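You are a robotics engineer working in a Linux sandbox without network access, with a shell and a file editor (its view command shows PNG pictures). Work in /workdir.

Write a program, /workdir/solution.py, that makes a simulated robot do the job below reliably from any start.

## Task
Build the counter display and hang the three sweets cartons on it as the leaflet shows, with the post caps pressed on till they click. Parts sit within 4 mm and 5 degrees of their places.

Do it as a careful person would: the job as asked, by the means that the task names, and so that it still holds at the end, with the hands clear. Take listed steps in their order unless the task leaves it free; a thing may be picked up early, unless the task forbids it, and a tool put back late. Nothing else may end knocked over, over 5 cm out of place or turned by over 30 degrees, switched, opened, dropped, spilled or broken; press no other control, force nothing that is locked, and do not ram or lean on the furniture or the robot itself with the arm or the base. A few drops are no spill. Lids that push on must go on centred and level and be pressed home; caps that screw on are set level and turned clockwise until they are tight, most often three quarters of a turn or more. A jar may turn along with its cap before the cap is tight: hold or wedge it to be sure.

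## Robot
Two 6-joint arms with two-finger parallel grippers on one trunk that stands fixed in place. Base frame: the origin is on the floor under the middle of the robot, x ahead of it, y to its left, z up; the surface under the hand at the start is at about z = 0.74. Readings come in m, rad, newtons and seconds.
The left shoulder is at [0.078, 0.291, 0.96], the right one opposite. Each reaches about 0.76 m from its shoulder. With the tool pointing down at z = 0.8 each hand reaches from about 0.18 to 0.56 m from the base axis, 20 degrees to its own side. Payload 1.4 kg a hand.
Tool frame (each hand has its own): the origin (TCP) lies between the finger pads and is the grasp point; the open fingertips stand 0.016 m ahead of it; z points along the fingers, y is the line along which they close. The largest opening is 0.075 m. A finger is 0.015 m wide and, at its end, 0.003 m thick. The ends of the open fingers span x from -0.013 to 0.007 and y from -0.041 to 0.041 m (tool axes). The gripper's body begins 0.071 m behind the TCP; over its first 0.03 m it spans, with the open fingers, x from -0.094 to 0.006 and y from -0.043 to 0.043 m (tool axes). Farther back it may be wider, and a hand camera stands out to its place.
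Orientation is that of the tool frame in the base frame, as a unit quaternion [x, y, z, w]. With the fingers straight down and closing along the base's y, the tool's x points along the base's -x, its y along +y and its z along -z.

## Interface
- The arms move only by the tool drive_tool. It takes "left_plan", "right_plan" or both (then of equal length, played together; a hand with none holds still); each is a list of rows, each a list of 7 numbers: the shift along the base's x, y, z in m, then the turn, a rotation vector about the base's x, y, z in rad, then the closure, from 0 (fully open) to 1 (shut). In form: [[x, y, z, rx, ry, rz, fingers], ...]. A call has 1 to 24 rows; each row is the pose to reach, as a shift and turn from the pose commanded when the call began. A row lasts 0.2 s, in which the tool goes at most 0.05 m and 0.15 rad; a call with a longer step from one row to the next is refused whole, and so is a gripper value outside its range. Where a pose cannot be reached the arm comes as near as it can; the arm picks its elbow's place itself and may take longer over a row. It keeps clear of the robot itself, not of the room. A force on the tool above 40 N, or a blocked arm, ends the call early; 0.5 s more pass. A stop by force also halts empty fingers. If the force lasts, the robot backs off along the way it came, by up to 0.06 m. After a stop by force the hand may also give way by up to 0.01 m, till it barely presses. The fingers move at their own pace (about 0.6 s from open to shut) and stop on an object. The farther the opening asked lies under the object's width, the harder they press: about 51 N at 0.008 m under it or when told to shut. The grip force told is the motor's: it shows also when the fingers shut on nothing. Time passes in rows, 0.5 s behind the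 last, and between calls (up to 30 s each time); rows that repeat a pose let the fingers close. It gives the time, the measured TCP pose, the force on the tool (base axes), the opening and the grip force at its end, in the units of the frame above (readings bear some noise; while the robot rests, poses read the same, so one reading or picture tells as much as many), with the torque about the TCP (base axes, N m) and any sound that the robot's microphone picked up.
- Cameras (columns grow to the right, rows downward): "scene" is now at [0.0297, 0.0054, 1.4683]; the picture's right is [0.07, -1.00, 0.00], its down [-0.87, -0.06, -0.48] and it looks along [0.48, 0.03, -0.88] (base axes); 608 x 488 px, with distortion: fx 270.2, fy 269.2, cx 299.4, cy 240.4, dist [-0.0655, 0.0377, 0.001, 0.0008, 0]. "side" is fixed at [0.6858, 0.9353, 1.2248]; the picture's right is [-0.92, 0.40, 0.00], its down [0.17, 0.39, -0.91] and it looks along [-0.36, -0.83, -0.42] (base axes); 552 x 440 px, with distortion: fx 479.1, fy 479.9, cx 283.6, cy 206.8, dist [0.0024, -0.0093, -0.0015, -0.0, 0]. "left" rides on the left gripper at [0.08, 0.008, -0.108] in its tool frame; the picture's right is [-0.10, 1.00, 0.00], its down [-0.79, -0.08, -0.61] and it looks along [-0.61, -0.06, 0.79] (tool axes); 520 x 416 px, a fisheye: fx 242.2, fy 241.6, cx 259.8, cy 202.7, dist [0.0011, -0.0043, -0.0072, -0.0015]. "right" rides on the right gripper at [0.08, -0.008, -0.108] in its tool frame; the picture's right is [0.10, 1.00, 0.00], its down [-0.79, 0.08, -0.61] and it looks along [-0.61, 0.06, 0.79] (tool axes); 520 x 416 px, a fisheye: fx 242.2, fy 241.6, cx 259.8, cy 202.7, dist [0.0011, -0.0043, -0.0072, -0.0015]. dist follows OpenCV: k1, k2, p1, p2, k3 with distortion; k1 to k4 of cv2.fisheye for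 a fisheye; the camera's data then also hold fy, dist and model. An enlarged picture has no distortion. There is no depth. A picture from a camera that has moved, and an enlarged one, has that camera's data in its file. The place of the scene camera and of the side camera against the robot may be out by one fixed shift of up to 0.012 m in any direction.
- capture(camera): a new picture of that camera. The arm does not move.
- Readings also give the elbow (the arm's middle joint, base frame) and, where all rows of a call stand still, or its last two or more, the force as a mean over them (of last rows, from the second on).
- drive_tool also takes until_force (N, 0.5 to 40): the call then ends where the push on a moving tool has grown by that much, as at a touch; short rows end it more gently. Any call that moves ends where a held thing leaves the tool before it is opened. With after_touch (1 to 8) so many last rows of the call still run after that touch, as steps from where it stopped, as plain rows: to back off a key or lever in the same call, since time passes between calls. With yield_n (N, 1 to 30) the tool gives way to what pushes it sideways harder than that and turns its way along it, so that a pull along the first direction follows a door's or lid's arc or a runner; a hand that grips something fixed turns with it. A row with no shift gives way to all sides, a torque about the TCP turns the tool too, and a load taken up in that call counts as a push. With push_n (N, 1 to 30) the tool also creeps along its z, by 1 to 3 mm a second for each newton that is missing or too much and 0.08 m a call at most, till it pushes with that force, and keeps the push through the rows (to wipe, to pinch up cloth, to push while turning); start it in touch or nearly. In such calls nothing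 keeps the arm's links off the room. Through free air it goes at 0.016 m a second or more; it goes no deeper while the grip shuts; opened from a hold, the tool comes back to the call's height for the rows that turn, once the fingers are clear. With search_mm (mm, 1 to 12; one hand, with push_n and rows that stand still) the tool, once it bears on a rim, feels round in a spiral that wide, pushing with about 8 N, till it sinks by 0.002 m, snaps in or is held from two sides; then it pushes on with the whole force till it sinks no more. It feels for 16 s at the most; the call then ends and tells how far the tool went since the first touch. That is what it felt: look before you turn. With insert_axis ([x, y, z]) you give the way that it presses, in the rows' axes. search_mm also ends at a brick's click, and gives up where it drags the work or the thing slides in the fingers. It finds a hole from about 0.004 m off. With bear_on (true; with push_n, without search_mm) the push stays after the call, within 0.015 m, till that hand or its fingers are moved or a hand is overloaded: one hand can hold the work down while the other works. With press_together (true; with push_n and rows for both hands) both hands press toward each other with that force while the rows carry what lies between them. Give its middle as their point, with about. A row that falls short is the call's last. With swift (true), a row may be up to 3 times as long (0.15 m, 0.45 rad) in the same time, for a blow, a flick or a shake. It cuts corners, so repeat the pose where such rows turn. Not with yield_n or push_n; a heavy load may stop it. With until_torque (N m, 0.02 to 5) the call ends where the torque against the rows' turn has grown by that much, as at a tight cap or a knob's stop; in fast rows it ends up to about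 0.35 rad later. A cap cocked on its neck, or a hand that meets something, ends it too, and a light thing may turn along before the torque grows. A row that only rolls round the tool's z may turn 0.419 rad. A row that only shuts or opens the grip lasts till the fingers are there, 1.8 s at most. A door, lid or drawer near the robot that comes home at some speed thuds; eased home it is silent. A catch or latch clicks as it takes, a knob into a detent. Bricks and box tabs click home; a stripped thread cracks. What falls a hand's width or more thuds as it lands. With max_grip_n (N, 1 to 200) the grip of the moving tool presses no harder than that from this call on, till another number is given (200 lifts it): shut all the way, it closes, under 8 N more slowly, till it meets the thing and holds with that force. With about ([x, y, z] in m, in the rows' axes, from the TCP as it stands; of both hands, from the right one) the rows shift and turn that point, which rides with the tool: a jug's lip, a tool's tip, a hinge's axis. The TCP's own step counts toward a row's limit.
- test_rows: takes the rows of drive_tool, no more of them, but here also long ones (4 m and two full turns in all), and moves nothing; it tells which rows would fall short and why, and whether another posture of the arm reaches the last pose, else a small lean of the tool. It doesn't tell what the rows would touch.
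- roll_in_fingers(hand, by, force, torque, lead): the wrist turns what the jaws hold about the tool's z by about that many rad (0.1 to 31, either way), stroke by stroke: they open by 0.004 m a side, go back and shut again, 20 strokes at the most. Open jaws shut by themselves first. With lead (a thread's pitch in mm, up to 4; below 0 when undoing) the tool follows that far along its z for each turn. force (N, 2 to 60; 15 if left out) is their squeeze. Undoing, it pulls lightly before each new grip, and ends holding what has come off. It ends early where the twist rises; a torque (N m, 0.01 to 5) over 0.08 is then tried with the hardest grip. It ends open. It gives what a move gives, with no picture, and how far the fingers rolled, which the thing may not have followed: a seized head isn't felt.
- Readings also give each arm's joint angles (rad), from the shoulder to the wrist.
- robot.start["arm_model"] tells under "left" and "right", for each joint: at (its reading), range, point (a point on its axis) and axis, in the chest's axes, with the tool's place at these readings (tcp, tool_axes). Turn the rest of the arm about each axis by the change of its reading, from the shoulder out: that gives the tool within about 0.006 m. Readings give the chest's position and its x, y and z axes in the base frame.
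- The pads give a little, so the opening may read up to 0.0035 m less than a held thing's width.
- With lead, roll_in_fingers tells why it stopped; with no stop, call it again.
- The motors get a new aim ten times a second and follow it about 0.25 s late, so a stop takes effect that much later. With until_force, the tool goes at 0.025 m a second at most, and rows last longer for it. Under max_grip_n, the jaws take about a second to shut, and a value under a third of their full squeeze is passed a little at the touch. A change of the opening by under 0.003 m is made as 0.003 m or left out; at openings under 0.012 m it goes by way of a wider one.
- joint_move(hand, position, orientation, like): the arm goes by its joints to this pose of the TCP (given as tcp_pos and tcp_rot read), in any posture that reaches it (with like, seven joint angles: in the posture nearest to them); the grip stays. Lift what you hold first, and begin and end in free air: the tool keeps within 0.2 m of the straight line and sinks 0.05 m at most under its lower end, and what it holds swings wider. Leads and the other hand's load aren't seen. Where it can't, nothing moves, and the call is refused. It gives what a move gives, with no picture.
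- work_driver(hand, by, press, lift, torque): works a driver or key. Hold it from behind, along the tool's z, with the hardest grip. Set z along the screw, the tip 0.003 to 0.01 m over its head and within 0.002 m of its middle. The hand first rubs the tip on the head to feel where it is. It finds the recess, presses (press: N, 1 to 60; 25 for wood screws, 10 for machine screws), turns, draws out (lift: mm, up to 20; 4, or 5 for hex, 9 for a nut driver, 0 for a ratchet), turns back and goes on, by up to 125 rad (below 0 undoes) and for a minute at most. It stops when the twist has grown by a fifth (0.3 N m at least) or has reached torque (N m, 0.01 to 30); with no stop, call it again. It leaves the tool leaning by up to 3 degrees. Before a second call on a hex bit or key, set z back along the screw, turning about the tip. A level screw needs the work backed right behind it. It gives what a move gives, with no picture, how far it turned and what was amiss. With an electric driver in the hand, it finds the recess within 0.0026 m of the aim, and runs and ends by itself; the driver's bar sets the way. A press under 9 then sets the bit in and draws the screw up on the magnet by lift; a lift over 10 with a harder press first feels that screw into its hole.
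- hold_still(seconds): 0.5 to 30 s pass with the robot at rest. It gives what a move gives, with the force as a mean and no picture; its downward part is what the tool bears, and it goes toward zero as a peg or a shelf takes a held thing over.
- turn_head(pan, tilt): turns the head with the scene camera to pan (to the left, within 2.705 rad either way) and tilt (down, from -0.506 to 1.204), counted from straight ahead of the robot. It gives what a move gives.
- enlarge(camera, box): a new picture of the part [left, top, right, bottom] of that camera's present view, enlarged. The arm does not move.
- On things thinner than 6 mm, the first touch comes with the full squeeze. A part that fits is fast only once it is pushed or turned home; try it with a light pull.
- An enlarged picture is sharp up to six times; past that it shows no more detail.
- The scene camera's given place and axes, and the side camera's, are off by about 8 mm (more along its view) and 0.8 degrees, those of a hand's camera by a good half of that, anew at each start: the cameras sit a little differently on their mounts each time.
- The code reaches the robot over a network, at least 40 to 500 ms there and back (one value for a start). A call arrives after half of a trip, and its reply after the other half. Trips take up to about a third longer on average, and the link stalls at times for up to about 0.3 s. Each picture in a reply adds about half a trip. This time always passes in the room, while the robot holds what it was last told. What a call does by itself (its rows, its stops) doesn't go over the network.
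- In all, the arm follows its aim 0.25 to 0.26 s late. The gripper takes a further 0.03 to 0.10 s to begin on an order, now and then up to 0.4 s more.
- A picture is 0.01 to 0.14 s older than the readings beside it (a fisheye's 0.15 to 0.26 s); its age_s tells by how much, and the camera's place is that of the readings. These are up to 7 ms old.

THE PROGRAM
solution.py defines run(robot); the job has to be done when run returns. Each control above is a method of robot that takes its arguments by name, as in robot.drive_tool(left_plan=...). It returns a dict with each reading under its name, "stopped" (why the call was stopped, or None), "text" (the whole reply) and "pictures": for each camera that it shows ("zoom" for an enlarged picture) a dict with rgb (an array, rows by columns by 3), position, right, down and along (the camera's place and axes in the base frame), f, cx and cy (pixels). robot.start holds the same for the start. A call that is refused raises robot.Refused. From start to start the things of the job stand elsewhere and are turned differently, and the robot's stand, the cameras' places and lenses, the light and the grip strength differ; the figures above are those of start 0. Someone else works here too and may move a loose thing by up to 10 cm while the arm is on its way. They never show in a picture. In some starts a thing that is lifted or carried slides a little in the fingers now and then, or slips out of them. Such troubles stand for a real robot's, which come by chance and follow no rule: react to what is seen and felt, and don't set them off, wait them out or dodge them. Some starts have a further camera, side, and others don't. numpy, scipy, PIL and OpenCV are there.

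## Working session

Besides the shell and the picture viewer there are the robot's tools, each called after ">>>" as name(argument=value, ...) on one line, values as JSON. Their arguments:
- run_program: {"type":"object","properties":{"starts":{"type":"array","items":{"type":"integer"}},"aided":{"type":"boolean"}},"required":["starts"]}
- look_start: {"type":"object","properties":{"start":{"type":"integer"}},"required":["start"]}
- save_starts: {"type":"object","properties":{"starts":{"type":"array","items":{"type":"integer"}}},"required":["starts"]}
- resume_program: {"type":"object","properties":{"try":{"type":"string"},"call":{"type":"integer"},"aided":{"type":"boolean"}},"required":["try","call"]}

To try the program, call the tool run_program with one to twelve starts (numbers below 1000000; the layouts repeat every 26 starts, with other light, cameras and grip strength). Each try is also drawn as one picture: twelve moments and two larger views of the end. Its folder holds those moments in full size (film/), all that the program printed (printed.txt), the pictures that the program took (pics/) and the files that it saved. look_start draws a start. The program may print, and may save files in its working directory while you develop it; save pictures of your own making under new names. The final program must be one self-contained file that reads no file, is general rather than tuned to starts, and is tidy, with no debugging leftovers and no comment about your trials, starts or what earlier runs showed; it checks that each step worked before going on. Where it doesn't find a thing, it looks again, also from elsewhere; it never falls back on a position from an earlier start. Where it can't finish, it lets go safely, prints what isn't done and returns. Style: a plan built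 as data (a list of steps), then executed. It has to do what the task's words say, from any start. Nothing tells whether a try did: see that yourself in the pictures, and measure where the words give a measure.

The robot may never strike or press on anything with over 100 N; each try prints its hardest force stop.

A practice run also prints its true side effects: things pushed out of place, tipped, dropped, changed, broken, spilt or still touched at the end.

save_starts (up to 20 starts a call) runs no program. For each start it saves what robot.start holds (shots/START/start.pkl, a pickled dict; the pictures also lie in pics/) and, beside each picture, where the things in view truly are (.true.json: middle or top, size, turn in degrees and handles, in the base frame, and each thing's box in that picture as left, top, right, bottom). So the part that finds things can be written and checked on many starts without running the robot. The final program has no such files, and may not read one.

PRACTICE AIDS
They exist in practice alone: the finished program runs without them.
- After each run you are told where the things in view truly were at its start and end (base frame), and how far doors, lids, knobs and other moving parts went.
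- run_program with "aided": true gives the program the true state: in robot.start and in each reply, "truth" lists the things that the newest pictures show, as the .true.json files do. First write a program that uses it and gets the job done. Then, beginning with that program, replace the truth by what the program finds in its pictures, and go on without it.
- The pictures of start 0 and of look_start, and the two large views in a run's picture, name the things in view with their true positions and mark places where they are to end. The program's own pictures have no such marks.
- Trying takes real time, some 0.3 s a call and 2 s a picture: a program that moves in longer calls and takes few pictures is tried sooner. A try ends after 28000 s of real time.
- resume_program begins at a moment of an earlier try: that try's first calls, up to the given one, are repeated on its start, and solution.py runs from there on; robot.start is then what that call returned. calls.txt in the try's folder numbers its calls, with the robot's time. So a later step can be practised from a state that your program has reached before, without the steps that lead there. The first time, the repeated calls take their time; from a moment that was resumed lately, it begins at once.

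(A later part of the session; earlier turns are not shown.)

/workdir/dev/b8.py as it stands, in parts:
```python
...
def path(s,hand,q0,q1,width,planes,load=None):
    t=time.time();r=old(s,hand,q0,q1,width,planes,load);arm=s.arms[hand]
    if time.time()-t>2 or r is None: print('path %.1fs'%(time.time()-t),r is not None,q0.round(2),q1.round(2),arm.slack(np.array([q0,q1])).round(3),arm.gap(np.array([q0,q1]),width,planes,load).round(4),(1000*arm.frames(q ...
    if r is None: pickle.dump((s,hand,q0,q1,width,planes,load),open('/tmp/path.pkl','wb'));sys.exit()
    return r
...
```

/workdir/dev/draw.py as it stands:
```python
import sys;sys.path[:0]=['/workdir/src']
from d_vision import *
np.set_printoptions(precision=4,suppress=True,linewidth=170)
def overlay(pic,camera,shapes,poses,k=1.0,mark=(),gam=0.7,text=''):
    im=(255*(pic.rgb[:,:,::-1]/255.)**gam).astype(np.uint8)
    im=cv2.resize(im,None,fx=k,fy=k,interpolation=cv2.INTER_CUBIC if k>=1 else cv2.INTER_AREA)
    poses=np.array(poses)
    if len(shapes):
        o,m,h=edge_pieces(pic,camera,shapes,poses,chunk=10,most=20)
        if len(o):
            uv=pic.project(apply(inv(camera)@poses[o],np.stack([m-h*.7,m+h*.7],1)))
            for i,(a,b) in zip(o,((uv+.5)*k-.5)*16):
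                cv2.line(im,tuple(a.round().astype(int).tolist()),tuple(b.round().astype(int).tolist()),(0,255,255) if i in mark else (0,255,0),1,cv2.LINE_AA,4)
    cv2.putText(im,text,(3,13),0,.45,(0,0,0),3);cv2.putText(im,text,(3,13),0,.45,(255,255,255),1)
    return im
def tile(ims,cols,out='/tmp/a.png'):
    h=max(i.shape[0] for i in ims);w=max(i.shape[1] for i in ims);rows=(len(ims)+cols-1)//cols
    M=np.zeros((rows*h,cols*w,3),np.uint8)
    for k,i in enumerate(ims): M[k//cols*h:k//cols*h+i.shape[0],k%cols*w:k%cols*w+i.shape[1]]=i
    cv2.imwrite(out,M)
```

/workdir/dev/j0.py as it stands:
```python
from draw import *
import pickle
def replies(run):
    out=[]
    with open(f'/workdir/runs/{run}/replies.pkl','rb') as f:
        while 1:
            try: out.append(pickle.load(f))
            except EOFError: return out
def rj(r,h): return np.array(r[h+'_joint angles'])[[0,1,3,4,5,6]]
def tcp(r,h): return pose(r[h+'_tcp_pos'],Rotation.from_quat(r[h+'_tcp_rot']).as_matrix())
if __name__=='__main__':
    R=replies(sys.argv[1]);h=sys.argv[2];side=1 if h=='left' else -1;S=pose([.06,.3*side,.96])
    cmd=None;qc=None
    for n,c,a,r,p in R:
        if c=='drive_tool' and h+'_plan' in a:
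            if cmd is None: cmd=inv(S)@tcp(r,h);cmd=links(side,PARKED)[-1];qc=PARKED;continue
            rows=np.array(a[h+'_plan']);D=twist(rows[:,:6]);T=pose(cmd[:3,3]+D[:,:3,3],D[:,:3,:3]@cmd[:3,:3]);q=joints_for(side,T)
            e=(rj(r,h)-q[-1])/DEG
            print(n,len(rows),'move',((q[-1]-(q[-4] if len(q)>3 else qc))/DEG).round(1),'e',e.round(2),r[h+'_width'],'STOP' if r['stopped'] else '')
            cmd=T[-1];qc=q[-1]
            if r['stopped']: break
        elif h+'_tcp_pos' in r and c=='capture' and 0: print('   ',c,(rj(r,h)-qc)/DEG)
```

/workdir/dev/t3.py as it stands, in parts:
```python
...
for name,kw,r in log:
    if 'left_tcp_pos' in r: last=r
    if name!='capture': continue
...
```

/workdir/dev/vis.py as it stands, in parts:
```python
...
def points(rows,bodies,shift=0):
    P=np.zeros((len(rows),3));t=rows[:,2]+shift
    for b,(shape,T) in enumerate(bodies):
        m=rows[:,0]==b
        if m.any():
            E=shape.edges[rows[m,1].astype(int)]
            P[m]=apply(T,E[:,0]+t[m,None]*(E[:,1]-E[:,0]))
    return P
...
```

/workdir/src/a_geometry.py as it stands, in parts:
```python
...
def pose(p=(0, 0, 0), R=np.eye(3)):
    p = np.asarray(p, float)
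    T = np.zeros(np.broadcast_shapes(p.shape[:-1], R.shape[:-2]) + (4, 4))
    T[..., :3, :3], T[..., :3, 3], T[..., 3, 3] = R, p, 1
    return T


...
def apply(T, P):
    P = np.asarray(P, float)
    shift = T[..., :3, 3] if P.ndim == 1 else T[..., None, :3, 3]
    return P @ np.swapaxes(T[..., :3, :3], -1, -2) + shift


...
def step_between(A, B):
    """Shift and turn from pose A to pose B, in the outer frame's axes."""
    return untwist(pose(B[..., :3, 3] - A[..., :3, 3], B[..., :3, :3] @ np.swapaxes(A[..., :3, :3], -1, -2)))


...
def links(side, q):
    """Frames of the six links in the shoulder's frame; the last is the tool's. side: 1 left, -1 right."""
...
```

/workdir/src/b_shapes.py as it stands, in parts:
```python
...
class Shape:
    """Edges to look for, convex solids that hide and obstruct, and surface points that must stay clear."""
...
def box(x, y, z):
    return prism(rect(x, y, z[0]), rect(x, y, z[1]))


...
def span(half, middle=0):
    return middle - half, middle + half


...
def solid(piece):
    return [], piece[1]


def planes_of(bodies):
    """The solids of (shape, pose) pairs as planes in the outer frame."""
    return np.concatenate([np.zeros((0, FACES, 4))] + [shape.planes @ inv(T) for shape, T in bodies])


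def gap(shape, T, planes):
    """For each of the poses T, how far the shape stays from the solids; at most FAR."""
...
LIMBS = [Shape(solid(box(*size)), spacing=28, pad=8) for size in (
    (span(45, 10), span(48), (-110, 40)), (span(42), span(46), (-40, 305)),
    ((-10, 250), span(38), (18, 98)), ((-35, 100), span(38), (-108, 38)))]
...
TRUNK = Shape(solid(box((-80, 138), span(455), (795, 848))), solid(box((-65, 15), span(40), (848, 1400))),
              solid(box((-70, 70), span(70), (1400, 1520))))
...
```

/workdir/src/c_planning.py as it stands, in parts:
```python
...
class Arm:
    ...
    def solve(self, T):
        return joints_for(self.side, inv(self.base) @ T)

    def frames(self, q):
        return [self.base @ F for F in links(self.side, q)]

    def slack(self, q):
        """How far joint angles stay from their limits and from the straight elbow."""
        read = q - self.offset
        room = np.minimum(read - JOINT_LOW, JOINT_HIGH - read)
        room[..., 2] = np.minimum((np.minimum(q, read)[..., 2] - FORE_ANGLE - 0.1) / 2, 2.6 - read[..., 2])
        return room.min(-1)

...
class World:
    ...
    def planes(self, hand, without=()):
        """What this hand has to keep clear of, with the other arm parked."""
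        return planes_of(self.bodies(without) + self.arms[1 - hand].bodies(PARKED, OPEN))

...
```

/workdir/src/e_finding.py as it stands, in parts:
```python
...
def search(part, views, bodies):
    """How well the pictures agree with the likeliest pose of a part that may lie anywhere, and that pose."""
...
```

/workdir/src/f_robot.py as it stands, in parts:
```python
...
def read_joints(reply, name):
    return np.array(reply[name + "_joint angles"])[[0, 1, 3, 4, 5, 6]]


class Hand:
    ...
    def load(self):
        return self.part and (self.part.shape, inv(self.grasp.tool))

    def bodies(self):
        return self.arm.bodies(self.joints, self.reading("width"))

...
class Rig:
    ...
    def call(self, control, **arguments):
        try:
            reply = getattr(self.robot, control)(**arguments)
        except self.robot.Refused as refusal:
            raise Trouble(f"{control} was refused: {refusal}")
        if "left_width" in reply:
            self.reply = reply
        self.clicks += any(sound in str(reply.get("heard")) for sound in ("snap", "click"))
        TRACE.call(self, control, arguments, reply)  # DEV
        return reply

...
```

>>> run_program(starts=[39,47,54,66], aided=true)

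```text
start 39: the program ran to its end; ended at 800 s after 529 calls; force stops 0; side effects: none; picture: runs/015_start39/film.png
truly, at the start (base frame, m): grooved post middle [0.56, -0.25, 0.874], turned -90.0 degrees; grooved post middle [0.56, -0.34, 0.874], turned -90.0 degrees; plain pegboard middle [0.435, 0.295, 0.784], turned -90.0 degrees; notched pegboard middle [0.525, 0.295, 0.791], turned -90.0 degrees; header sign middle [0.345, 0.295, 0.774], turned -90.0 degrees; display hook middle [0.438, -0.24, 0.781], turned -90.0 degrees; red sweets carton middle [0.324, -0.408, 0.797], turned 138.0 degrees; display hook middle [0.438, -0.31, 0.781], turned -90.0 degrees; yellow sweets carton middle [0.327, -0.031, 0.797], turned -75.0 degrees; display hook middle [0.438, -0.38, 0.781], turned -90.0 degrees; pink sweets carton middle [0.4, -0.539, 0.757], turned -176.0 degrees; post cap middle [0.292, 0.067, 0.757], turned -169.0 degrees; post cap middle [0.282, 0.161, 0.757], turned 83.0 degrees; stand board middle [0.435, -0.02, 0.769], turned -90.0 degrees; stand foot middle [0.465, -0.02, 0.771], turned -90.0 degrees
truly, at the end (base frame, m): grooved post middle [0.49, 0.1, 0.884], turned -90.0 degrees; grooved post middle [0.49, -0.14, 0.884], turned -90.0 degrees; plain pegboard middle [0.49, -0.019, 0.829], turned 90.0 degrees; notched pegboard middle [0.49, -0.019, 0.906], turned -90.0 degrees; header sign middle [0.489, -0.021, 0.974], turned -90.0 degrees; display hook middle [0.462, 0.051, 0.922], turned -90.0 degrees; red sweets carton middle [0.452, 0.05, 0.872], turned 92.0 degrees; display hook middle [0.462, -0.019, 0.922], turned -90.0 degrees; yellow sweets carton middle [0.327, -0.031, 0.797], turned -75.0 degrees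; display hook middle [0.462, -0.089, 0.922], turned -90.0 degrees; pink sweets carton middle [0.4, -0.539, 0.757], turned -176.0 degrees; post cap middle [0.49, -0.14, 1.009], turned 90.0 degrees; post cap middle [0.49, 0.1, 1.009], turned 91.0 degrees
Setback: the cap is not where it was.
Setback: the left arm did not get through: None.
Setback: the yellow carton is not where it was.
Setback: the left arm did not get through: None.
Setback: the left arm did not get through: None.
Setback: the left arm did not get through: None.
Setback: the yellow carton is not where it was.
Setback: the left hand did not get hold of the yellow carton.
Setback: the left arm did not get through: None.
Not done: the yellow carton onto the middle hook.
Not done: the pink carton onto the right hook.

start 47: the program ran to its end; ended at 755 s after 520 calls; force stops 0; side effects: none; picture: runs/015_start47/film.png
truly, at the start (base frame, m): grooved post middle [0.56, -0.3, 0.874], turned -90.0 degrees; grooved post middle [0.56, -0.39, 0.874], turned -90.0 degrees; plain pegboard middle [0.435, 0.245, 0.784], turned -90.0 degrees; notched pegboard middle [0.525, 0.245, 0.791], turned -90.0 degrees; header sign middle [0.345, 0.245, 0.774], turned -90.0 degrees; display hook middle [0.438, -0.29, 0.781], turned -90.0 degrees; red sweets carton middle [0.324, -0.19, 0.797], turned -93.0 degrees; display hook middle [0.438, -0.36, 0.781], turned -90.0 degrees; yellow sweets carton middle [0.293, -0.362, 0.797], turned 147.0 degrees; display hook middle [0.438, -0.43, 0.781], turned -90.0 degrees; pink sweets carton middle [0.326, -0.115, 0.797], turned -178.0 degrees; post cap middle [0.246, -0.055, 0.753], turned 9.0 degrees; post cap middle [0.345, 0.001, 0.757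], turned -79.0 degrees; stand board middle [0.435, -0.07, 0.769], turned -90.0 degrees; stand foot middle [0.465, -0.07, 0.771], turned -90.0 degrees
truly, at the end (base frame, m): grooved post middle [0.49, 0.05, 0.884], turned -90.0 degrees; grooved post middle [0.49, -0.19, 0.884], turned -90.0 degrees; plain pegboard middle [0.49, -0.071, 0.829], turned 90.0 degrees; notched pegboard middle [0.49, -0.07, 0.906], turned -90.0 degrees; header sign middle [0.49, -0.071, 0.974], turned -90.0 degrees; display hook middle [0.462, 0.0, 0.922], turned -90.0 degrees; red sweets carton middle [0.324, -0.19, 0.797], turned -93.0 degrees; display hook middle [0.462, -0.069, 0.922], turned -90.0 degrees; yellow sweets carton middle [0.293, -0.362, 0.797], turned 147.0 degrees; display hook middle [0.462, -0.14, 0.922], turned -90.0 degrees; pink sweets carton middle [0.326, -0.115, 0.797], turned -178.0 degrees; post cap middle [0.49, -0.19, 1.009], turned -91.0 degrees; post cap middle [0.49, 0.05, 1.009], turned -90.0 degrees
Setback: the cap is not where it was.
Setback: the cap is not where it was.
Setback: the cap is not where it was.
Setback: the left hand did not get hold of the red carton.
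Setback: the left hand did not get hold of the red carton.
Setback: the left hand did not get hold of the red carton.
Setback: the left hand did not get hold of the red carton.
Setback: the left hand did not get hold of the red carton.
Setback: the left arm did not get through: None.
Setback: the left hand did not get hold of the red carton.
Setback: the left hand did not get hold of the red carton.
Not done: the red carton onto the left hook.
Not done: the yellow carton onto the middle hook.
Not done: the pink carton onto the right hook.

start 54: the program ran to its end; ended at 601 s after 453 calls; force stops 0; side effects: none; picture: runs/015_start54/film.png
truly, at the start (base frame, m): grooved post middle [0.61, -0.15, 0.874], turned -90.0 degrees; grooved post middle [0.61, -0.24, 0.874], turned -90.0 degrees; plain pegboard middle [0.485, 0.395, 0.784], turned -90.0 degrees; notched pegboard middle [0.575, 0.395, 0.791], turned -90.0 degrees; header sign middle [0.395, 0.395, 0.774], turned -90.0 degrees; display hook middle [0.488, -0.14, 0.781], turned -90.0 degrees; red sweets carton middle [0.41, 0.144, 0.797], turned -95.0 degrees; display hook middle [0.488, -0.21, 0.781], turned -90.0 degrees; yellow sweets carton middle [0.741, -0.229, 0.757], turned 74.0 degrees; display hook middle [0.488, -0.28, 0.781], turned -90.0 degrees; pink sweets carton middle [0.357, -0.115, 0.797], turned -62.0 degrees; post cap middle [0.407, -0.018, 0.757], turned -99.0 degrees; post cap middle [0.366, -0.178, 0.757], turned -135.0 degrees
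truly, at the end (base frame, m): grooved post middle [0.54, 0.2, 0.884], turned -90.0 degrees; grooved post middle [0.54, -0.04, 0.884], turned -90.0 degrees; plain pegboard middle [0.54, 0.079, 0.829], turned 90.0 degrees; notched pegboard middle [0.54, 0.081, 0.906], turned -90.0 degrees; header sign middle [0.54, 0.079, 0.974], turned 90.0 degrees; display hook middle [0.512, 0.152, 0.922], turned -90.0 degrees; red sweets carton middle [0.41, 0.144, 0.797], turned -95.0 degrees; display hook middle [0.512, 0.081, 0.922], turned -90.0 degrees; yellow sweets carton middle [0.741, -0.229, 0.757], turned 74.0 degrees; display hook middle [0.512, 0.011, 0.922], turned -90.0 degrees; pink sweets carton middle [0.423, -0.292, 0.797], turned -161.0 degrees; post cap middle [0.54, 0.2, 1.009], turned -91.0 degrees; post cap middle [0.366, -0.178, 0.757], turned -135.0 degrees
Setback: the cap is not where it was.
Setback: the cap is not where it was.
Setback: the cap is not where it was.
Setback: the cap is not where it was.
Setback: the cap is not where it was.
Setback: the cap is not where it was.
Setback: the cap is not where it was.
Setback: the cap is not where it was.
Not done: the right cap onto its post.
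Not done: the red carton onto the left hook.
Not done: the yellow carton onto the middle hook.
Not done: the pink carton onto the right hook.

start 66: the program ran to its end; ended at 825 s after 542 calls; force stops 0; side effects: none; picture: runs/015_start66/film.png
truly, at the start (base frame, m): grooved post middle [0.51, -0.2, 0.874], turned -90.0 degrees; grooved post middle [0.51, -0.29, 0.874], turned -90.0 degrees; plain pegboard middle [0.385, 0.345, 0.784], turned -90.0 degrees; notched pegboard middle [0.475, 0.345, 0.791], turned -90.0 degrees; header sign middle [0.295, 0.345, 0.774], turned -90.0 degrees; display hook middle [0.388, -0.19, 0.781], turned -90.0 degrees; red sweets carton middle [0.545, -0.12, 0.797], turned 29.0 degrees; display hook middle [0.388, -0.26, 0.781], turned -90.0 degrees; yellow sweets carton middle [0.496, -0.348, 0.797], turned 159.0 degrees; display hook middle [0.388, -0.33, 0.781], turned -90.0 degrees; pink sweets carton middle [0.285, -0.274, 0.797], turned 149.0 degrees; post cap middle [0.293, 0.101, 0.757], turned -73.0 degrees; post cap middle [0.572, 0.048, 0.754], turned 137.0 degrees; stand board middle [0.385, 0.03, 0.769], turned -90.0 degrees; stand foot middle [0.415, 0.03, 0.771], turned -90.0 degrees
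truly, at the end (base frame, m): grooved post middle [0.44, 0.151, 0.884], turned -90.0 degrees; grooved post middle [0.44, -0.09, 0.884], turned -90.0 degrees; plain pegboard middle [0.44, 0.03, 0.829], turned -90.0 degrees; notched pegboard middle [0.441, 0.032, 0.906], turned -90.0 degrees; header sign middle [0.44, 0.03, 0.974], turned 90.0 degrees; display hook middle [0.413, 0.103, 0.922], turned -90.0 degrees; red sweets carton middle [0.545, -0.12, 0.797], turned 29.0 degrees; display hook middle [0.413, 0.033, 0.922], turned -91.0 degrees; yellow sweets carton middle [0.496, -0.348, 0.797], turned 159.0 degrees; display hook middle [0.413, -0.038, 0.923], turned -89.0 degrees; pink sweets carton middle [0.285, -0.274, 0.797], turned 150.0 degrees; post cap middle [0.265, 0.075, 0.757], turned -120.0 degrees; post cap middle [0.572, 0.048, 0.754], turned 137.0 degrees
Setback: the plain pegboard slipped out of the left hand.
Setback: the left hand did not get hold of the cap.
Setback: the left hand did not get hold of the cap.
Setback: the left hand did not get hold of the cap.
Setback: the left hand did not get hold of the cap.
Setback: the left hand did not get hold of the cap.
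Setback: the left hand did not get hold of the cap.
Setback: the left hand did not get hold of the cap.
Setback: the left hand did not get hold of the cap.
Not done: the left cap onto its post.
Not done: the right cap onto its post.
Not done: the red carton onto the left hook.
Not done: the yellow carton onto the middle hook.
Not done: the pink carton onto the right hook.
```

```bash
cd /workdir; grep -c UNDONE /tmp/b1.txt; wc -l < /tmp/b1.txt; grep -h 'TROUBLE' /tmp/b1.txt | cut -c1-200; cat > dev/tr.sh <<'E'
#!/bin/bash
# tr.sh RUN FROM TO : trace lines between call numbers
awk -v a=$2 -v b=$3 '{n=substr($1,2)+0} n>=a&&n<=b' /workdir/runs/$1/trace.txt | sed 's/stopped in row/STOP/; s/ (\(left\|right\) hand): the force on the tool changed.*//; s/ dq .*//; s/  */ /g; s/\/[0-9]*\]/]/; s/, /,/g' | cut -c1-${4:-190}
E
chmod +x dev/tr.sh; for r in 39 47 54 66; do grep -h 'TROUBLE' runs/015_start$r/trace.txt | awk '{printf "%s ",$1}'; echo; done
```

```text
0
26
[380 [471 [477 [490 [494 [499 [506 [523 [527 
[336 [398 [413 [459 [468 [477 [486 [495 [500 [509 [518 
[361 [374 [387 [400 [413 [426 [439 [452 
[93 [477 [486 [495 [504 [513 [522 [531 [540 
```

```bash
cd /workdir; dev/tr.sh 015_start39 372 386 | tail -8; echo; dev/tr.sh 015_start39 468 507 | grep -v '^.... look'; echo; dev/tr.sh 015_start47 450 461; echo; dev/tr.sh 015_start66 468 478; echo;  dev/tr.sh 015_start66 84 108
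```

```text
[377 545] look073 r m0.68/141 cam[1.4 -0.0 0.3 -0.0 -0.0 -0.1]
[377 545] found cap [-171.0,85.0,8.0] ERR[2.5,-1.7,0.1] yaw83 tilt 3/0 0.85*0.31(t3) 0.86*0.23(t81) 0.65*0.29(t90)
[377 545] leg cap 2.4 right at [-4.0,0.0,20.0] z [0.5,0.0,-0.87] w29 -> top 1 [25.0,-120.0,252.0]
[378 551] miss r 16 [-1.1,-1.3,-2.5] [-0.5,0.3,0.4]
[380 551] look075 r m0.61/210 cam[-0.5 -1.6 -0.2 0.0 0.0 -0.1]
[380 551] found cap None 0.00*0.42(t0) 0.00*0.46(t6)
[380 551] TROUBLE the cap is not where it was
[382 559] miss r 27 [1.1,-0.4,1.3] [-0.3,-0.2,-0.4]

[469 673] miss r 28 [0.1,-1.5,0.4] [-0.5,0.2,-0.4]
[471 680] miss l 31 [26.8,-12.2,59.8] [-3.8,0.3,3.7]
[471 680] TROUBLE the left arm did not get through: None
[472 686] miss l 24 [0.9,0.4,-0.1] [0.4,-0.1,0.3]
[473 686] leg yellow carton 2.8 left at [-4.0,0.0,43.0] z [0.77,0.0,-0.64] w52 -> peg 1 [-12.0,0.0,76.0]
[475 693] miss l 29 [-11.2,-7.6,11.6] [-2.0,2.9,0.4]
[477 693] look095 l m0.54/455 cam[1.0 1.0 0.5 0.1 -0.0 -0.1]
[477 693] found yellow carton None 0.00*0.67(t0) 0.00*0.67(t0)
[477 693] TROUBLE the yellow carton is not where it was
[479 700] miss l 25 [2.3,2.5,-2.1] [1.6,-0.3,0.5]
[487 700] found yellow carton [-138.0,-11.0,48.0] ERR[0.1,-0.1,-0.0] yaw-1 tilt 0/0 0.79*0.64(t0) 0.71*0.64(t0) 0.81*0.54(t139)
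[488 700] leg yellow carton 2.4 left at [5.0,0.0,41.0] z [-0.94,0.0,-0.34] w52 -> peg 1 [-12.0,0.0,76.0]
[490 711] miss l 29 [24.7,-7.5,50.9] [-11.8,6.4,3.5]
[490 711] TROUBLE the left arm did not get through: None
[491 716] miss l 24 [0.5,-0.2,0.2] [0.2,-0.2,0.4]
[492 716] leg yellow carton 2.7 left at [5.0,0.0,41.0] z [-0.94,0.0,-0.34] w52 -> peg 1 [-12.0,0.0,76.0]
[494 725] miss l 38 [19.8,-88.6,71.8] [-21.8,-9.2,0.6]
[494 725] TROUBLE the left arm did not get through: None
[496 734] miss l 34 [-0.1,0.2,0.7] [0.3,0.1,-0.0]
[497 734] leg yellow carton 2.5 left at [5.0,0.0,41.0] z [-0.94,0.0,-0.34] w52 -> peg 1 [-12.0,0.0,76.0]
[499 742] miss l 39 [28.3,-53.3,59.6] [-13.7,-5.4,-1.8]
[499 742] TROUBLE the left arm did not get through: None
[501 750] miss l 29 [0.1,0.0,-0.5] [0.2,-0.0,0.3]
[502 750] leg yellow carton 2.8 left at [13.0,0.0,42.0] z [-0.87,0.0,-0.5] w52 -> peg 1 [-12.0,0.0,76.0]
[504 757] miss l 27 [7.4,1.4,6.4] [-1.0,0.1,1.0]
[506 757] look098 l m0.51/444 cam[0.6 0.4 -1.0 0.0 -0.1 0.0]
[506 757] found yellow carton None 0.00*0.70(t0) 0.00*0.70(t0)
[506 757] TROUBLE the yellow carton is not where it was

[451 585] look091 r m0.59/593 cam[0.1 0.8 -0.9 -0.0 -0.2 0.1] | cap q0.80 d[0.2 0.1 -0.3 0.3 0.4 -0.1] ERR[0.0,-0.0,0.5] yaw-0 tilt 0/0
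[451 585] sits cap [ 0.2 0.1 -0.3 0.3 0.4 -0.1]
[451 585] STATE 10 call 451
[452 585] leg red carton 2.2 left at [-5.0,0.0,42.0] z [0.87,0.0,-0.5] w52 -> peg 0 [-12.0,70.0,76.0]
[453 590] miss r 16 [-1.6,0.6,-0.1] [-0.0,0.2,-0.2]
[455 598] miss l 35 [3.4,-0.2,12.3] [-0.4,0.4,-0.8]
[457 598] look092 l m0.56/429 cam[0.3 0.5 -0.2 -0.0 -0.1 -0.3]
[457 598] found red carton [-141.0,-120.0,48.0] ERR[-0.0,0.2,0.3] yaw0 tilt 0/0 0.63*0.76(t0) 0.62*0.76(t0) 0.57*0.76(t0)
[458 600] drive left 8 {'until_force': 12} F [-0.2,-0.3,1.0] w 0.065 0.0 
[458 600] miss l 8 [10.9,-0.8,57.2] [-0.5,0.5,-1.1]
[459 602] miss l 5 [10.8,-1.9,56.1] [-0.8,0.3,-0.9]
[459 602] TROUBLE the left hand did not get hold of the red carton
[461 610] miss l 33 [0.9,0.1,1.0] [0.4,0.1,-0.3]

[469 666] look101 r m0.62/79 cam[-0.6 -0.6 0.4 0.1 -0.0 0.0]
[469 666] found cap [-150.0,45.0,7.0] ERR[0.2,-0.3,-0.7] yaw0 tilt 0/0 0.90*0.68(t0) 0.90*0.68(t0) 0.82*0.70(t3)
[469 666] leg cap 4.1 left at [0.0,-6.0,19.0] z [0.0,0.5,-0.87] w25 -> top 0 [25.0,120.0,252.0]
[471 677] miss r 33 [1.1,-0.5,2.0] [0.0,0.0,0.0]
[473 684] miss l 29 [3.8,7.0,9.0] [-1.0,-0.6,2.3]
[475 684] look103 l m0.69/54 cam[-1.3 0.4 0.5 -0.1 -0.1 0.1]
[475 684] found cap [-150.0,45.0,7.0] ERR[-0.1,0.1,-0.5] yaw0 tilt 0/0 0.92*0.80(t0) 0.92*0.80(t0) 0.83*0.79(t1)
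[476 686] drive left 8 {'until_force': 12} F [-1.1,1.9,-0.1] w 0.0381 0.1 
[476 686] miss l 8 [-7.8,-14.2,43.8] [-0.9,-0.2,1.8]
[477 687] miss l 5 [3.4,5.4,4.9] [-0.9,-0.2,1.8]
[477 687] TROUBLE the left hand did not get hold of the cap

[85 118] found pink carton [-130.0,-304.0,48.0] ERR[0.0,-0.2,0.1] yaw0 tilt 0/0 0.84*0.55(t0) 0.76*0.55(t0) 0.74*0.28(t90)
[85 118] behind cap 6.5 6.4 9.0
[85 118] leg plain pegboard 6.6 left at [0.0,31.0,64.0] z [0.0,-0.0,-1.0] w6 -> air [-81.0,-4.0,177.0]
[86 127] miss l 10 [-1.0,-0.4,0.5] [0.1,-0.1,0.1]
[89 127] look028 l m0.52/531 cam[-0.1 0.6 -0.3 0.2 -0.2 -0.2] | plain q0.60 d[-0.0 -0.4 -0.1 0.1 -0.0 0.1] ERR[-0.0,-0.4,-0.1] yaw0 tilt 0/0
[90 131] drive left 6 {'until_force': 12} F [0.5,0.2,0.3] w 0.0189 0.0 
[90 131] miss l 6 [0.1,-1.5,0.8] [0.1,-0.1,-0.2]
[91 132] miss l 2 [0.1,0.7,-0.1] [0.1,-0.1,-0.1]
[92 134] drive left 1 {'max_grip_n': 50.0} F [0.7,0.1,2.1] w 0.0053 57.2 
[93 135] drive left 5 {} F [-0.1,0.4,-1.7] w 0.0 13.5 STOP 5 (left hand): the held thing left the tool; the commanded pose is now the measured one
[93 135] miss l 5 [-0.5,2.1,-1.3] [-0.1,0.1,0.2]
[93 135] TROUBLE the plain pegboard slipped out of the left hand
[94 138] drive left 6 {'until_force': 8} F [0.1,1.2,-0.1] w 0.0 13.9 
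[94 138] miss l 6 [1.1,-0.0,-1.1] [0.1,-0.1,-0.1]
[96 142] miss l 10 [-1.2,-1.6,-1.8] [-0.1,0.1,0.4]
[104 142] found plain pegboard [-32.0,318.0,38.0] ERR[-1.2,-1.0,2.8] yaw-0 tilt 0/0 0.79*0.46(t0) 0.72*0.45(t2) 0.70*0.40(t179)
[105 142] gone red carton
```

```bash
cd /workdir/dev; cat > j2.py <<'E'
from j0 import *
from f_robot import *
for run,ns in (('015_start39',(471,475,490,494,499,504)),('015_start47',(455,458)),('015_start66',(473,476))):
    R={r[0]:r for r in replies(run)}
    for n in ns:
        r=R[n][3];q=rj(r,'left');arm=Arm('left',np.eye(4))
        b=arm.bodies(q[None],r['left_width'])
        d=[[int(1000*gap(s,T,TRUNK.planes[k:k+1])[0]) for s,T in b[1:5]] for k in range(2)]
        print(run[-2:],n,q.round(2),np.round(r['left_tcp_pos'],3),'elbow',np.round(r['left_elbow'],3),'wrist',arm.frames(q)[2][:3,:3]@FOREARM+arm.frames(q)[2][:3,3],d)
print(R[476][3]['text'][:700])
E
python j2.py
```

```text
39 471 [1.26 0.61 1.62 0.83 2.74 1.66] [ 0.315 -0.059  0.893] elbow [0.112 0.136 1.176] wrist [ 0.1809 -0.0828  1.0715] [[40, 40, 40, 8], [40, 40, 40, 40]]
39 475 [1.19 0.52 1.76 0.66 2.34 1.44] [ 0.292 -0.053  0.854] elbow [0.116 0.16  1.189] wrist [ 0.1997 -0.0489  1.0744] [[40, 40, 40, 3], [40, 40, 40, 40]]
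39 490 [1.23 0.5  1.78 0.62 2.59 1.59] [ 0.314 -0.056  0.884] elbow [0.11  0.161 1.191] wrist [ 0.1861 -0.0501  1.0771] [[40, 40, 40, 12], [40, 40, 40, 40]]
39 494 [1.35 0.68 1.56 0.55 2.83 1.73] [ 0.308 -0.135  0.908] elbow [0.101 0.119 1.166] wrist [ 0.1525 -0.1047  1.0618] [[40, 40, 40, 8], [39, 40, 40, 40]]
39 499 [1.3  0.58 1.75 0.37 2.78 1.48] [ 0.317 -0.1    0.895] elbow [0.105 0.14  1.18 ] wrist [ 0.1632 -0.0702  1.0541] [[40, 40, 40, 11], [40, 40, 40, 40]]
39 504 [1.19 0.56 1.83 0.5  2.56 1.4 ] [ 0.322 -0.041  0.846] elbow [0.12  0.15  1.183] wrist [ 0.1985 -0.0449  1.0437] [[40, 40, 40, 7], [40, 40, 40, 40]]
47 455 [1.28 0.9  1.26 0.4  2.49 0.94] [ 0.324 -0.199  0.857] elbow [0.124 0.083 1.125] wrist [ 0.1924 -0.1441  1.0401] [[40, 40, 40, 7], [40, 40, 40, 40]]
47 458 [1.28 0.9  1.26 0.4  2.49 0.94] [ 0.324 -0.199  0.856] elbow [0.124 0.083 1.125] wrist [ 0.1924 -0.1441  1.0401] [[40, 40, 40, 7], [40, 40, 40, 40]]
66 473 [ 1.19  0.72  1.7   1.07  1.96 -0.8 ] [0.256 0.059 0.82 ] elbow [0.133 0.12  1.158] wrist [ 0.2099 -0.0713  1.012 ] [[40, 40, 35, 19], [40, 40, 40, 40]]
66 476 [ 1.19  0.74  1.7   1.06  1.96 -0.81] [0.257 0.058 0.816] elbow [0.134 0.117 1.155] wrist [ 0.2098 -0.0732  1.0077] [[40, 40, 35, 19], [40, 40, 40, 40]]
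time_s: 685.9
left_tcp_pos: [0.2566, 0.0578, 0.8158]
left_tcp_rot: [0.83, 0.495, 0.219, -0.135]
left_force: [-1.1, 1.9, -0.1]
left_wrist_torque: [-0.01, -0.02, -0.01]
left_width: 0.0381
left_finger_force: 0.1
left_joint angles: [1.189, 0.738, 0.0, 1.698, 1.061, 1.958, -0.806]
left_elbow: [0.1338, 0.1171, 1.155]
left hand out of reach, approached as far as the arm can: row 1 (row 1: the arm would meet the robot's body; short by 0.004 m and 0.017 rad)
right_tcp_pos: [0.1791, -0.5396, 1.0614]
right_tcp_rot: [0.511, 0.85, -0.073, 0.107]
right_force: [0.7, -0.5, 0.0]
right_wrist_torque: [0.02, 0.02, 0.0]
right_width: 0.038
right_finger_force: 0.1
right_joint angles: [-1.1, -0.04, 0.0, 1.524, 1.39
```

```bash
cd /workdir; cat > solution.py <<'E'
import sys,time,pickle; sys.path[:0]=['/workdir/src','/workdir/dev']
from g_job import *
def run(robot):
    r=robot.start;T=links(-1,np.linspace(read_joints(r,'right'),PARKED,23))[-1]
    r=robot.drive_tool(right_plan=np.c_[step_between(T[0],T[1:]),np.zeros(22)].tolist())
    arm=Arm('left',np.eye(4));q0=read_joints(r,'left');rng=np.random.default_rng(0);t0=time.time();out=[]
    n=200000;P=pose(rng.uniform([.12,-.25,.75],[.45,.55,1.05],(n,3)),Rotation.random(n,rng).as_matrix());P=P[P[:,2,2]<.3]
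    Q=arm.solve(P);Q=Q[arm.slack(Q)>.03][:6000]
    g=arm.gap(Q,.06,TRUNK.planes);Q=Q[(g>-.01)&((g<.035)|(rng.random(len(g))<.2))]
    for k,q in enumerate(Q):
        if time.time()-t0>330: break
        w=(.075,.03)[int(time.time()-t0>165)]
        if abs(r['left_width']-w)>.01: r=robot.drive_tool(left_plan=[[0]*6+[1-w/.075]])
        s=1-(1-np.arange(1,17)/16)**2.2;qs=q0+s[:,None]*(q-q0);T=links(1,np.vstack([q0,qs]))[-1]
        try: a=robot.test_rows(left_plan=np.c_[step_between(T[0],T[1:]),np.full(16,1-w/.075)].tolist())
        except robot.Refused as e: a={'text':'REFUSED '+str(e)}
        out.append((qs,w,a))
    pickle.dump(out,open('tests.pkl','wb'));print(len(out))
E
```

```text
(no output)
```

>>> run_program(starts=[39], aided=true)

```text
start 39: the program ran to its end; ended at 250 s after 1273 calls; force stops 0; side effects: none; picture: runs/016_start39/film.png
truly, at the start (base frame, m): grooved post middle [0.56, -0.25, 0.874], turned -90.0 degrees; grooved post middle [0.56, -0.34, 0.874], turned -90.0 degrees; plain pegboard middle [0.435, 0.295, 0.784], turned -90.0 degrees; notched pegboard middle [0.525, 0.295, 0.791], turned -90.0 degrees; header sign middle [0.345, 0.295, 0.774], turned -90.0 degrees; display hook middle [0.438, -0.24, 0.781], turned -90.0 degrees; red sweets carton middle [0.324, -0.408, 0.797], turned 138.0 degrees; display hook middle [0.438, -0.31, 0.781], turned -90.0 degrees; yellow sweets carton middle [0.327, -0.031, 0.797], turned -75.0 degrees; display hook middle [0.438, -0.38, 0.781], turned -90.0 degrees; pink sweets carton middle [0.4, -0.539, 0.757], turned -176.0 degrees; post cap middle [0.292, 0.067, 0.757], turned -169.0 degrees; post cap middle [0.282, 0.161, 0.757], turned 83.0 degrees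; stand board middle [0.435, -0.02, 0.769], turned -90.0 degrees; stand foot middle [0.465, -0.02, 0.771], turned -90.0 degrees
truly, at the end (base frame, m): grooved post middle [0.56, -0.25, 0.874], turned -90.0 degrees; grooved post middle [0.56, -0.34, 0.874], turned -90.0 degrees; plain pegboard middle [0.435, 0.295, 0.784], turned -90.0 degrees; notched pegboard middle [0.525, 0.295, 0.791], turned -90.0 degrees; header sign middle [0.345, 0.295, 0.774], turned -90.0 degrees; display hook middle [0.438, -0.24, 0.781], turned -90.0 degrees; red sweets carton middle [0.324, -0.408, 0.797], turned 138.0 degrees; display hook middle [0.438, -0.31, 0.781], turned -90.0 degrees; yellow sweets carton middle [0.327, -0.031, 0.797], turned -75.0 degrees; display hook middle [0.438, -0.38, 0.781], turned -90.0 degrees; pink sweets carton middle [0.4, -0.539, 0.757], turned -176.0 degrees; post cap middle [0.292, 0.067, 0.757], turned -169.0 degrees; post cap middle [0.282, 0.161, 0.757], turned 83.0 degrees; stand board middle [0.435, -0.02, 0.769], turned -90.0 degrees; stand foot middle [0.465, -0.02, 0.771], turned -90.0 degrees
1271
```

```bash
cd /workdir; python - <<'E'
import pickle,collections,re
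o=pickle.load(open('runs/016_start39/tests.pkl','rb'))
print(o[0][2].keys())
c=collections.Counter(re.sub(r'[\d.]+','N',a['text'])[:150] for _,_,a in o)
for k,v in c.most_common(8): print(v,repr(k))
print([a['text'] for _,_,a in o if 'body' in a['text']][0][:900])
E
```

```text
dict_keys(['stopped', 'text', 'every row is in reach', 'truth', 'pictures'])
1033 'every row is in reach'
42 "left hand would fall short: row N, N, N, N, N (row N: the arm would meet the robot's body; short by N m and N rad; no clear posture reaches the last p"
34 "left hand would fall short: row N, N, N, N, N, N, N (row N: the arm would meet the robot's body; short by N m and N rad; no clear posture reaches the "
31 "left hand would fall short: row N, N, N, N (row N: the arm would meet the robot's body; short by N m and N rad; no clear posture reaches the last pose"
28 "left hand would fall short: row N, N, N, N, N, N (row N: the arm would meet the robot's body; short by N m and N rad; no clear posture reaches the las"
24 "left hand would fall short: row N, N, N, N, N, N, N, N (row N: the arm would meet the robot's body; short by N m and N rad; no clear posture reaches t"
21 "left hand would fall short: row N, N, N (row N: the arm would meet the robot's body; short by N m and N rad; no clear posture reaches the last pose fr"
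9 "left hand would fall short: row N, N (row N: the arm would meet the robot's body; short by N m and N rad; no clear posture reaches the last pose from "
left hand would fall short: row 11, 12, 13, 14, 15, 16 (row 11: the arm would meet the robot's body; short by 0.006 m and 0.035 rad; no clear posture reaches the last pose from here; it does with the tool turned by [-0.227, -0.209, -0.419] rad about the base axes)
```

```bash
cd /workdir/dev; cat > j3.py <<'E'
from j0 import *
from f_robot import *
import re
o=pickle.load(open('../runs/016_start39/tests.pkl','rb'));arm=Arm('left',np.eye(4))
free,hit,why=[],[],[]
for qs,w,a in o:
    m=re.search(r'fall short: row (\d+).*?\(row \d+: (.*?);',a['text'])
    if m: k=int(m[1])-1;hit.append((*qs[k],w));why.append(m[2]);free+=[(*q,w) for q in qs[max(k-2,0):k]]
    else: free+=[(*q,w) for q in qs[[4,8,15]]]
free,hit=np.array(free),np.array(hit);print(collections.Counter(why))
import b_shapes;b_shapes.FAR=.2
beam=Shape(solid(box((-80,138),span(455),(795,848)))).planes;mast=TRUNK.planes[1:]
def feats(Q,pl):
    b=arm.bodies(Q[:,:6],Q[:,6]);return np.array([gap(s,T,pl) for s,T in b[1:]]).T*1000
F,H=feats(free,beam),feats(hit,beam)
for X_ in(F,H): X_[:,4]=X_[:,4:].min(1)
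F,H=F[:,:5],H[:,:5]
print('free min',F.min(0).round(),np.percentile(F,1,axis=0).round())
print('hit: min gap pct',np.percentile(H.min(1),[5,25,50,75,90,95,100]).round(),np.bincount(H.argmin(1)))
for k in range(5):
    if (H.argmin(1)==k).any(): print(k,np.percentile(H[H.argmin(1)==k,k],[5,50,90,100]).round())
Hm=feats(hit,mast).min(1);Hs=feats(hit,planes_of([(LIMBS[0],arm.base)]))[:,2:].min(1)
for i in np.argsort(-H.min(1))[:14]: print(hit[i].round(2),H[i].round(),round(Hm[i]),round(Hs[i]),arm.frames(hit[i,:6])[-1][:3,3].round(2))
pickle.dump((free,hit),open('/tmp/fh.pkl','wb'))
E
python j3.py
```

```text
Counter({"the arm would meet the robot's body": 218, 'joint 4 at its end (1 is at the shoulder)': 8, 'joint 6 at its end (1 is at the shoulder)': 6, 'the arm would meet the other arm': 4, "the arm can't take that pose from this posture": 2})
free min [ 38.   8. -10.  -8.  -8.] [46. 37. 10.  5. 11.]
hit: min gap pct [ 0.  9. 15. 20. 23. 41. 58.] [ 10   2  17  43 166]
0 [46. 48. 57. 58.]
1 [9. 9. 9. 9.]
2 [-7.  3. 25. 43.]
3 [-3.  7. 16. 41.]
4 [ 5. 17. 23. 41.]
[ 1.52 -0.15  2.35  0.28  2.1  -1.82  0.03] [ 58. 200. 200.  97.  96.] -1 120 [ 0.2  -0.04  0.98]
[ 1.47 -0.17  2.33  1.34  2.15 -1.59  0.03] [ 57. 200. 200.  91.  86.] 22 51 [0.2  0.17 0.96]
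[ 1.17  0.2   2.31 -0.4   0.91 -1.62  0.03] [ 56. 200. 113.  71.  64.] 73 127 [ 0.18 -0.15  0.94]
[ 1.49  0.3   1.68  1.16  1.88 -1.74  0.03] [ 53. 200. 200. 200.  85.] 17 200 [ 0.18 -0.05  0.95]
[ 1.9  -0.49  2.53  0.81  2.23 -1.41  0.08] [ 49. 200. 200.  91.  81.] -13 55 [0.13 0.08 0.96]
[ 1.49  0.99  0.89  1.35  2.4  -1.61  0.03] [ 47. 200. 116.  52.  50.] 10 200 [ 0.25 -0.17  0.94]
[-1.49 -0.67  2.32  1.37  0.87 -0.5   0.03] [ 47. 200. 200. 200. 200.] 50 11 [0.16 0.39 0.99]
[1.51 0.71 1.03 0.83 2.48 0.78 0.08] [ 46. 200. 200. 103. 200.] 6 200 [ 0.2  -0.22  0.99]
[ 1.    0.85  1.92 -0.9   0.83 -1.69  0.03] [46. 57. 52. 81. 78.] 90 200 [ 0.3  -0.23  0.86]
[ 1.48  0.85  1.14  0.6   2.24 -1.18  0.08] [ 46. 200. 124.  62.  47.] 12 200 [ 0.24 -0.23  0.93]
[ 1.38  0.35  2.16  1.19  2.78 -1.39  0.08] [ 52. 200.  43.  45.  49.] 40 99 [0.27 0.09 0.97]
[ 1.06  0.76  2.11 -1.21  1.31 -1.86  0.03] [46. 60. 43. 69. 86.] 81 200 [ 0.34 -0.2   0.92]
[-1.65  0.88  2.04  0.89  0.83  1.27  0.03] [ 46. 115.  75.  41.  41.] 200 200 [0.18 0.53 0.78]
[ 1.47  0.77  1.31  1.47  2.52 -1.62  0.08] [ 46. 200.  87.  53.  41.] 14 200 [ 0.26 -0.08  0.96]
```

```bash
cd /workdir/dev; cat > j4.py <<'E'
from j0 import *
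from f_robot import *
from scipy.optimize import minimize
free,hit=pickle.load(open('/tmp/fh.pkl','rb'));arm=Arm('left',np.eye(4))
P0=[Shape(solid(box((-94, 7), span(43), (-85, -62))),spacing=12),Shape(solid(box((-90, -12), span(31), (-190, -85))),spacing=15),Shape(solid(box((71, 105), span(23), (-140, -104))),spacing=12)]
def pts(Q):
    b=arm.bodies(Q[:,:6],Q[:,6]);T=b[4][1]
    return [apply(b[3][1],b[3][0].points[::2])]+[apply(T,s.points[::2]) for s in P0]+[np.concatenate([apply(T,s.points[::3]) for s,T in (b[k],b[k+2])],1) for k in(5,6)]
def dist(P,x):
    lo=np.array([-.08,-x[3],x[1]]);hi=np.array([x[0],x[3],x[2]])
    return np.array([norm(np.maximum(np.maximum(lo-p,p-hi),0),axis=2).min(1) for p in P]).T*1e3
x=[.138,.795,.848,.455]
F=pts(free);H=pts(hit)
dF,dH=dist(F,x),dist(H,x)
k=dF.min(1)<50;free=free[k];F=[f[k] for f in F];dF=dF[k]
k=dH.min(1)<42;hit=hit[k];H=[f[k] for f in H];dH=dH[k]
print(len(free),len(hit))
for i in np.argsort(dF.min(1))[:12]:
    j=dF[i].argmin();p=F[j][i];lo=np.array([-.08,-.455,.795]);hi=np.array([.138,.455,.848]);print('free',dF[i].round(),p[norm(np.maximum(np.maximum(lo-p,p-hi),0),axis=1).argmin()].round(3),free[i,6])
for i in np.argsort(-dH.min(1))[:12]:
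    j=dH[i].argmin();p=H[j][i];print('hit',dH[i].round(),p[norm(np.maximum(np.maximum(lo-p,p-hi),0),axis=1).argmin()].round(3),hit[i,6])
for j in range(6):
    a=dF[dF.argmin(1)==j,j];b=dH[dH.argmin(1)==j,j]
    print(j,len(a),len(b),np.percentile(a,[0,3,10]).round() if len(a) else '',np.percentile(b,[50,90,100]).round() if len(b) else '')
E
python j4.py
```

```text
887 223
free [53.  0. 23. 30. 24.  0.] [0.135 0.449 0.811] 0.075
free [111.  81. 104.   0.  69.  77.] [0.133 0.255 0.841] 0.075
free [122.  50.  73.  91.   0.   3.] [0.113 0.449 0.847] 0.03
free [ 84.  85.  87.   0. 125.  98.] [0.133 0.175 0.84 ] 0.03
free [68.  2. 38. 32.  0.  0.] [0.132 0.453 0.799] 0.075
free [111.  33.  69.  73.   5.   0.] [0.137 0.453 0.796] 0.075
free [84. 19. 46. 65.  0.  0.] [0.109 0.455 0.803] 0.075
free [102.  72.  96.   0.  92.  75.] [0.12  0.445 0.847] 0.03
free [56.  3. 29. 33. 21.  0.] [0.127 0.455 0.797] 0.075
free [  0.  47.  12. 135. 105.  55.] [0.135 0.144 0.797] 0.03
free [116.  79. 101.   0. 114.  91.] [0.138 0.017 0.844] 0.03
free [126.  74. 102.   0.  77.  72.] [ 0.07  -0.093  0.848] 0.03
hit [181. 103. 140. 154.  39.  64.] [0.166 0.25  0.875] 0.075
hit [ 74.  49.  60. 213. 118.  38.] [0.169 0.452 0.87 ] 0.075
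hit [116.  41.  65. 203.  89.  29.] [0.148 0.482 0.853] 0.075
hit [ 45.  33.  41. 201. 109.  29.] [0.155 0.459 0.871] 0.075
hit [112.  39.  63. 177.  50.  29.] [0.136 0.473 0.87 ] 0.075
hit [129.  70. 101.  58.  26.  46.] [0.123 0.326 0.874] 0.075
hit [140.  77. 112.  85.  26.  45.] [0.164 0.049 0.813] 0.075
hit [163.  92. 120. 161.  25.  53.] [0.16  0.292 0.86 ] 0.03
hit [143.  83. 117.  68.  25.  45.] [ 0.161 -0.004  0.857] 0.075
hit [58. 27. 57. 47. 28. 24.] [ 0.162 -0.152  0.841] 0.075
hit [147.  91. 120. 121.  24.  49.] [ 0.162 -0.101  0.836] 0.075
hit [146.  82. 111.  91.  24.  44.] [0.162 0.208 0.832] 0.03
0 93 16 [0. 4. 9.] [14. 22. 24.]
1 22 12 [ 0.  1. 11.] [14. 21. 23.]
2 9 0 [ 5.  7. 11.] 
3 229 23 [0. 3. 9.] [ 7. 18. 22.]
4 345 107 [ 0. 13. 18.] [20. 24. 39.]
5 189 65 [ 0.  7. 14.] [18. 23. 38.]
```

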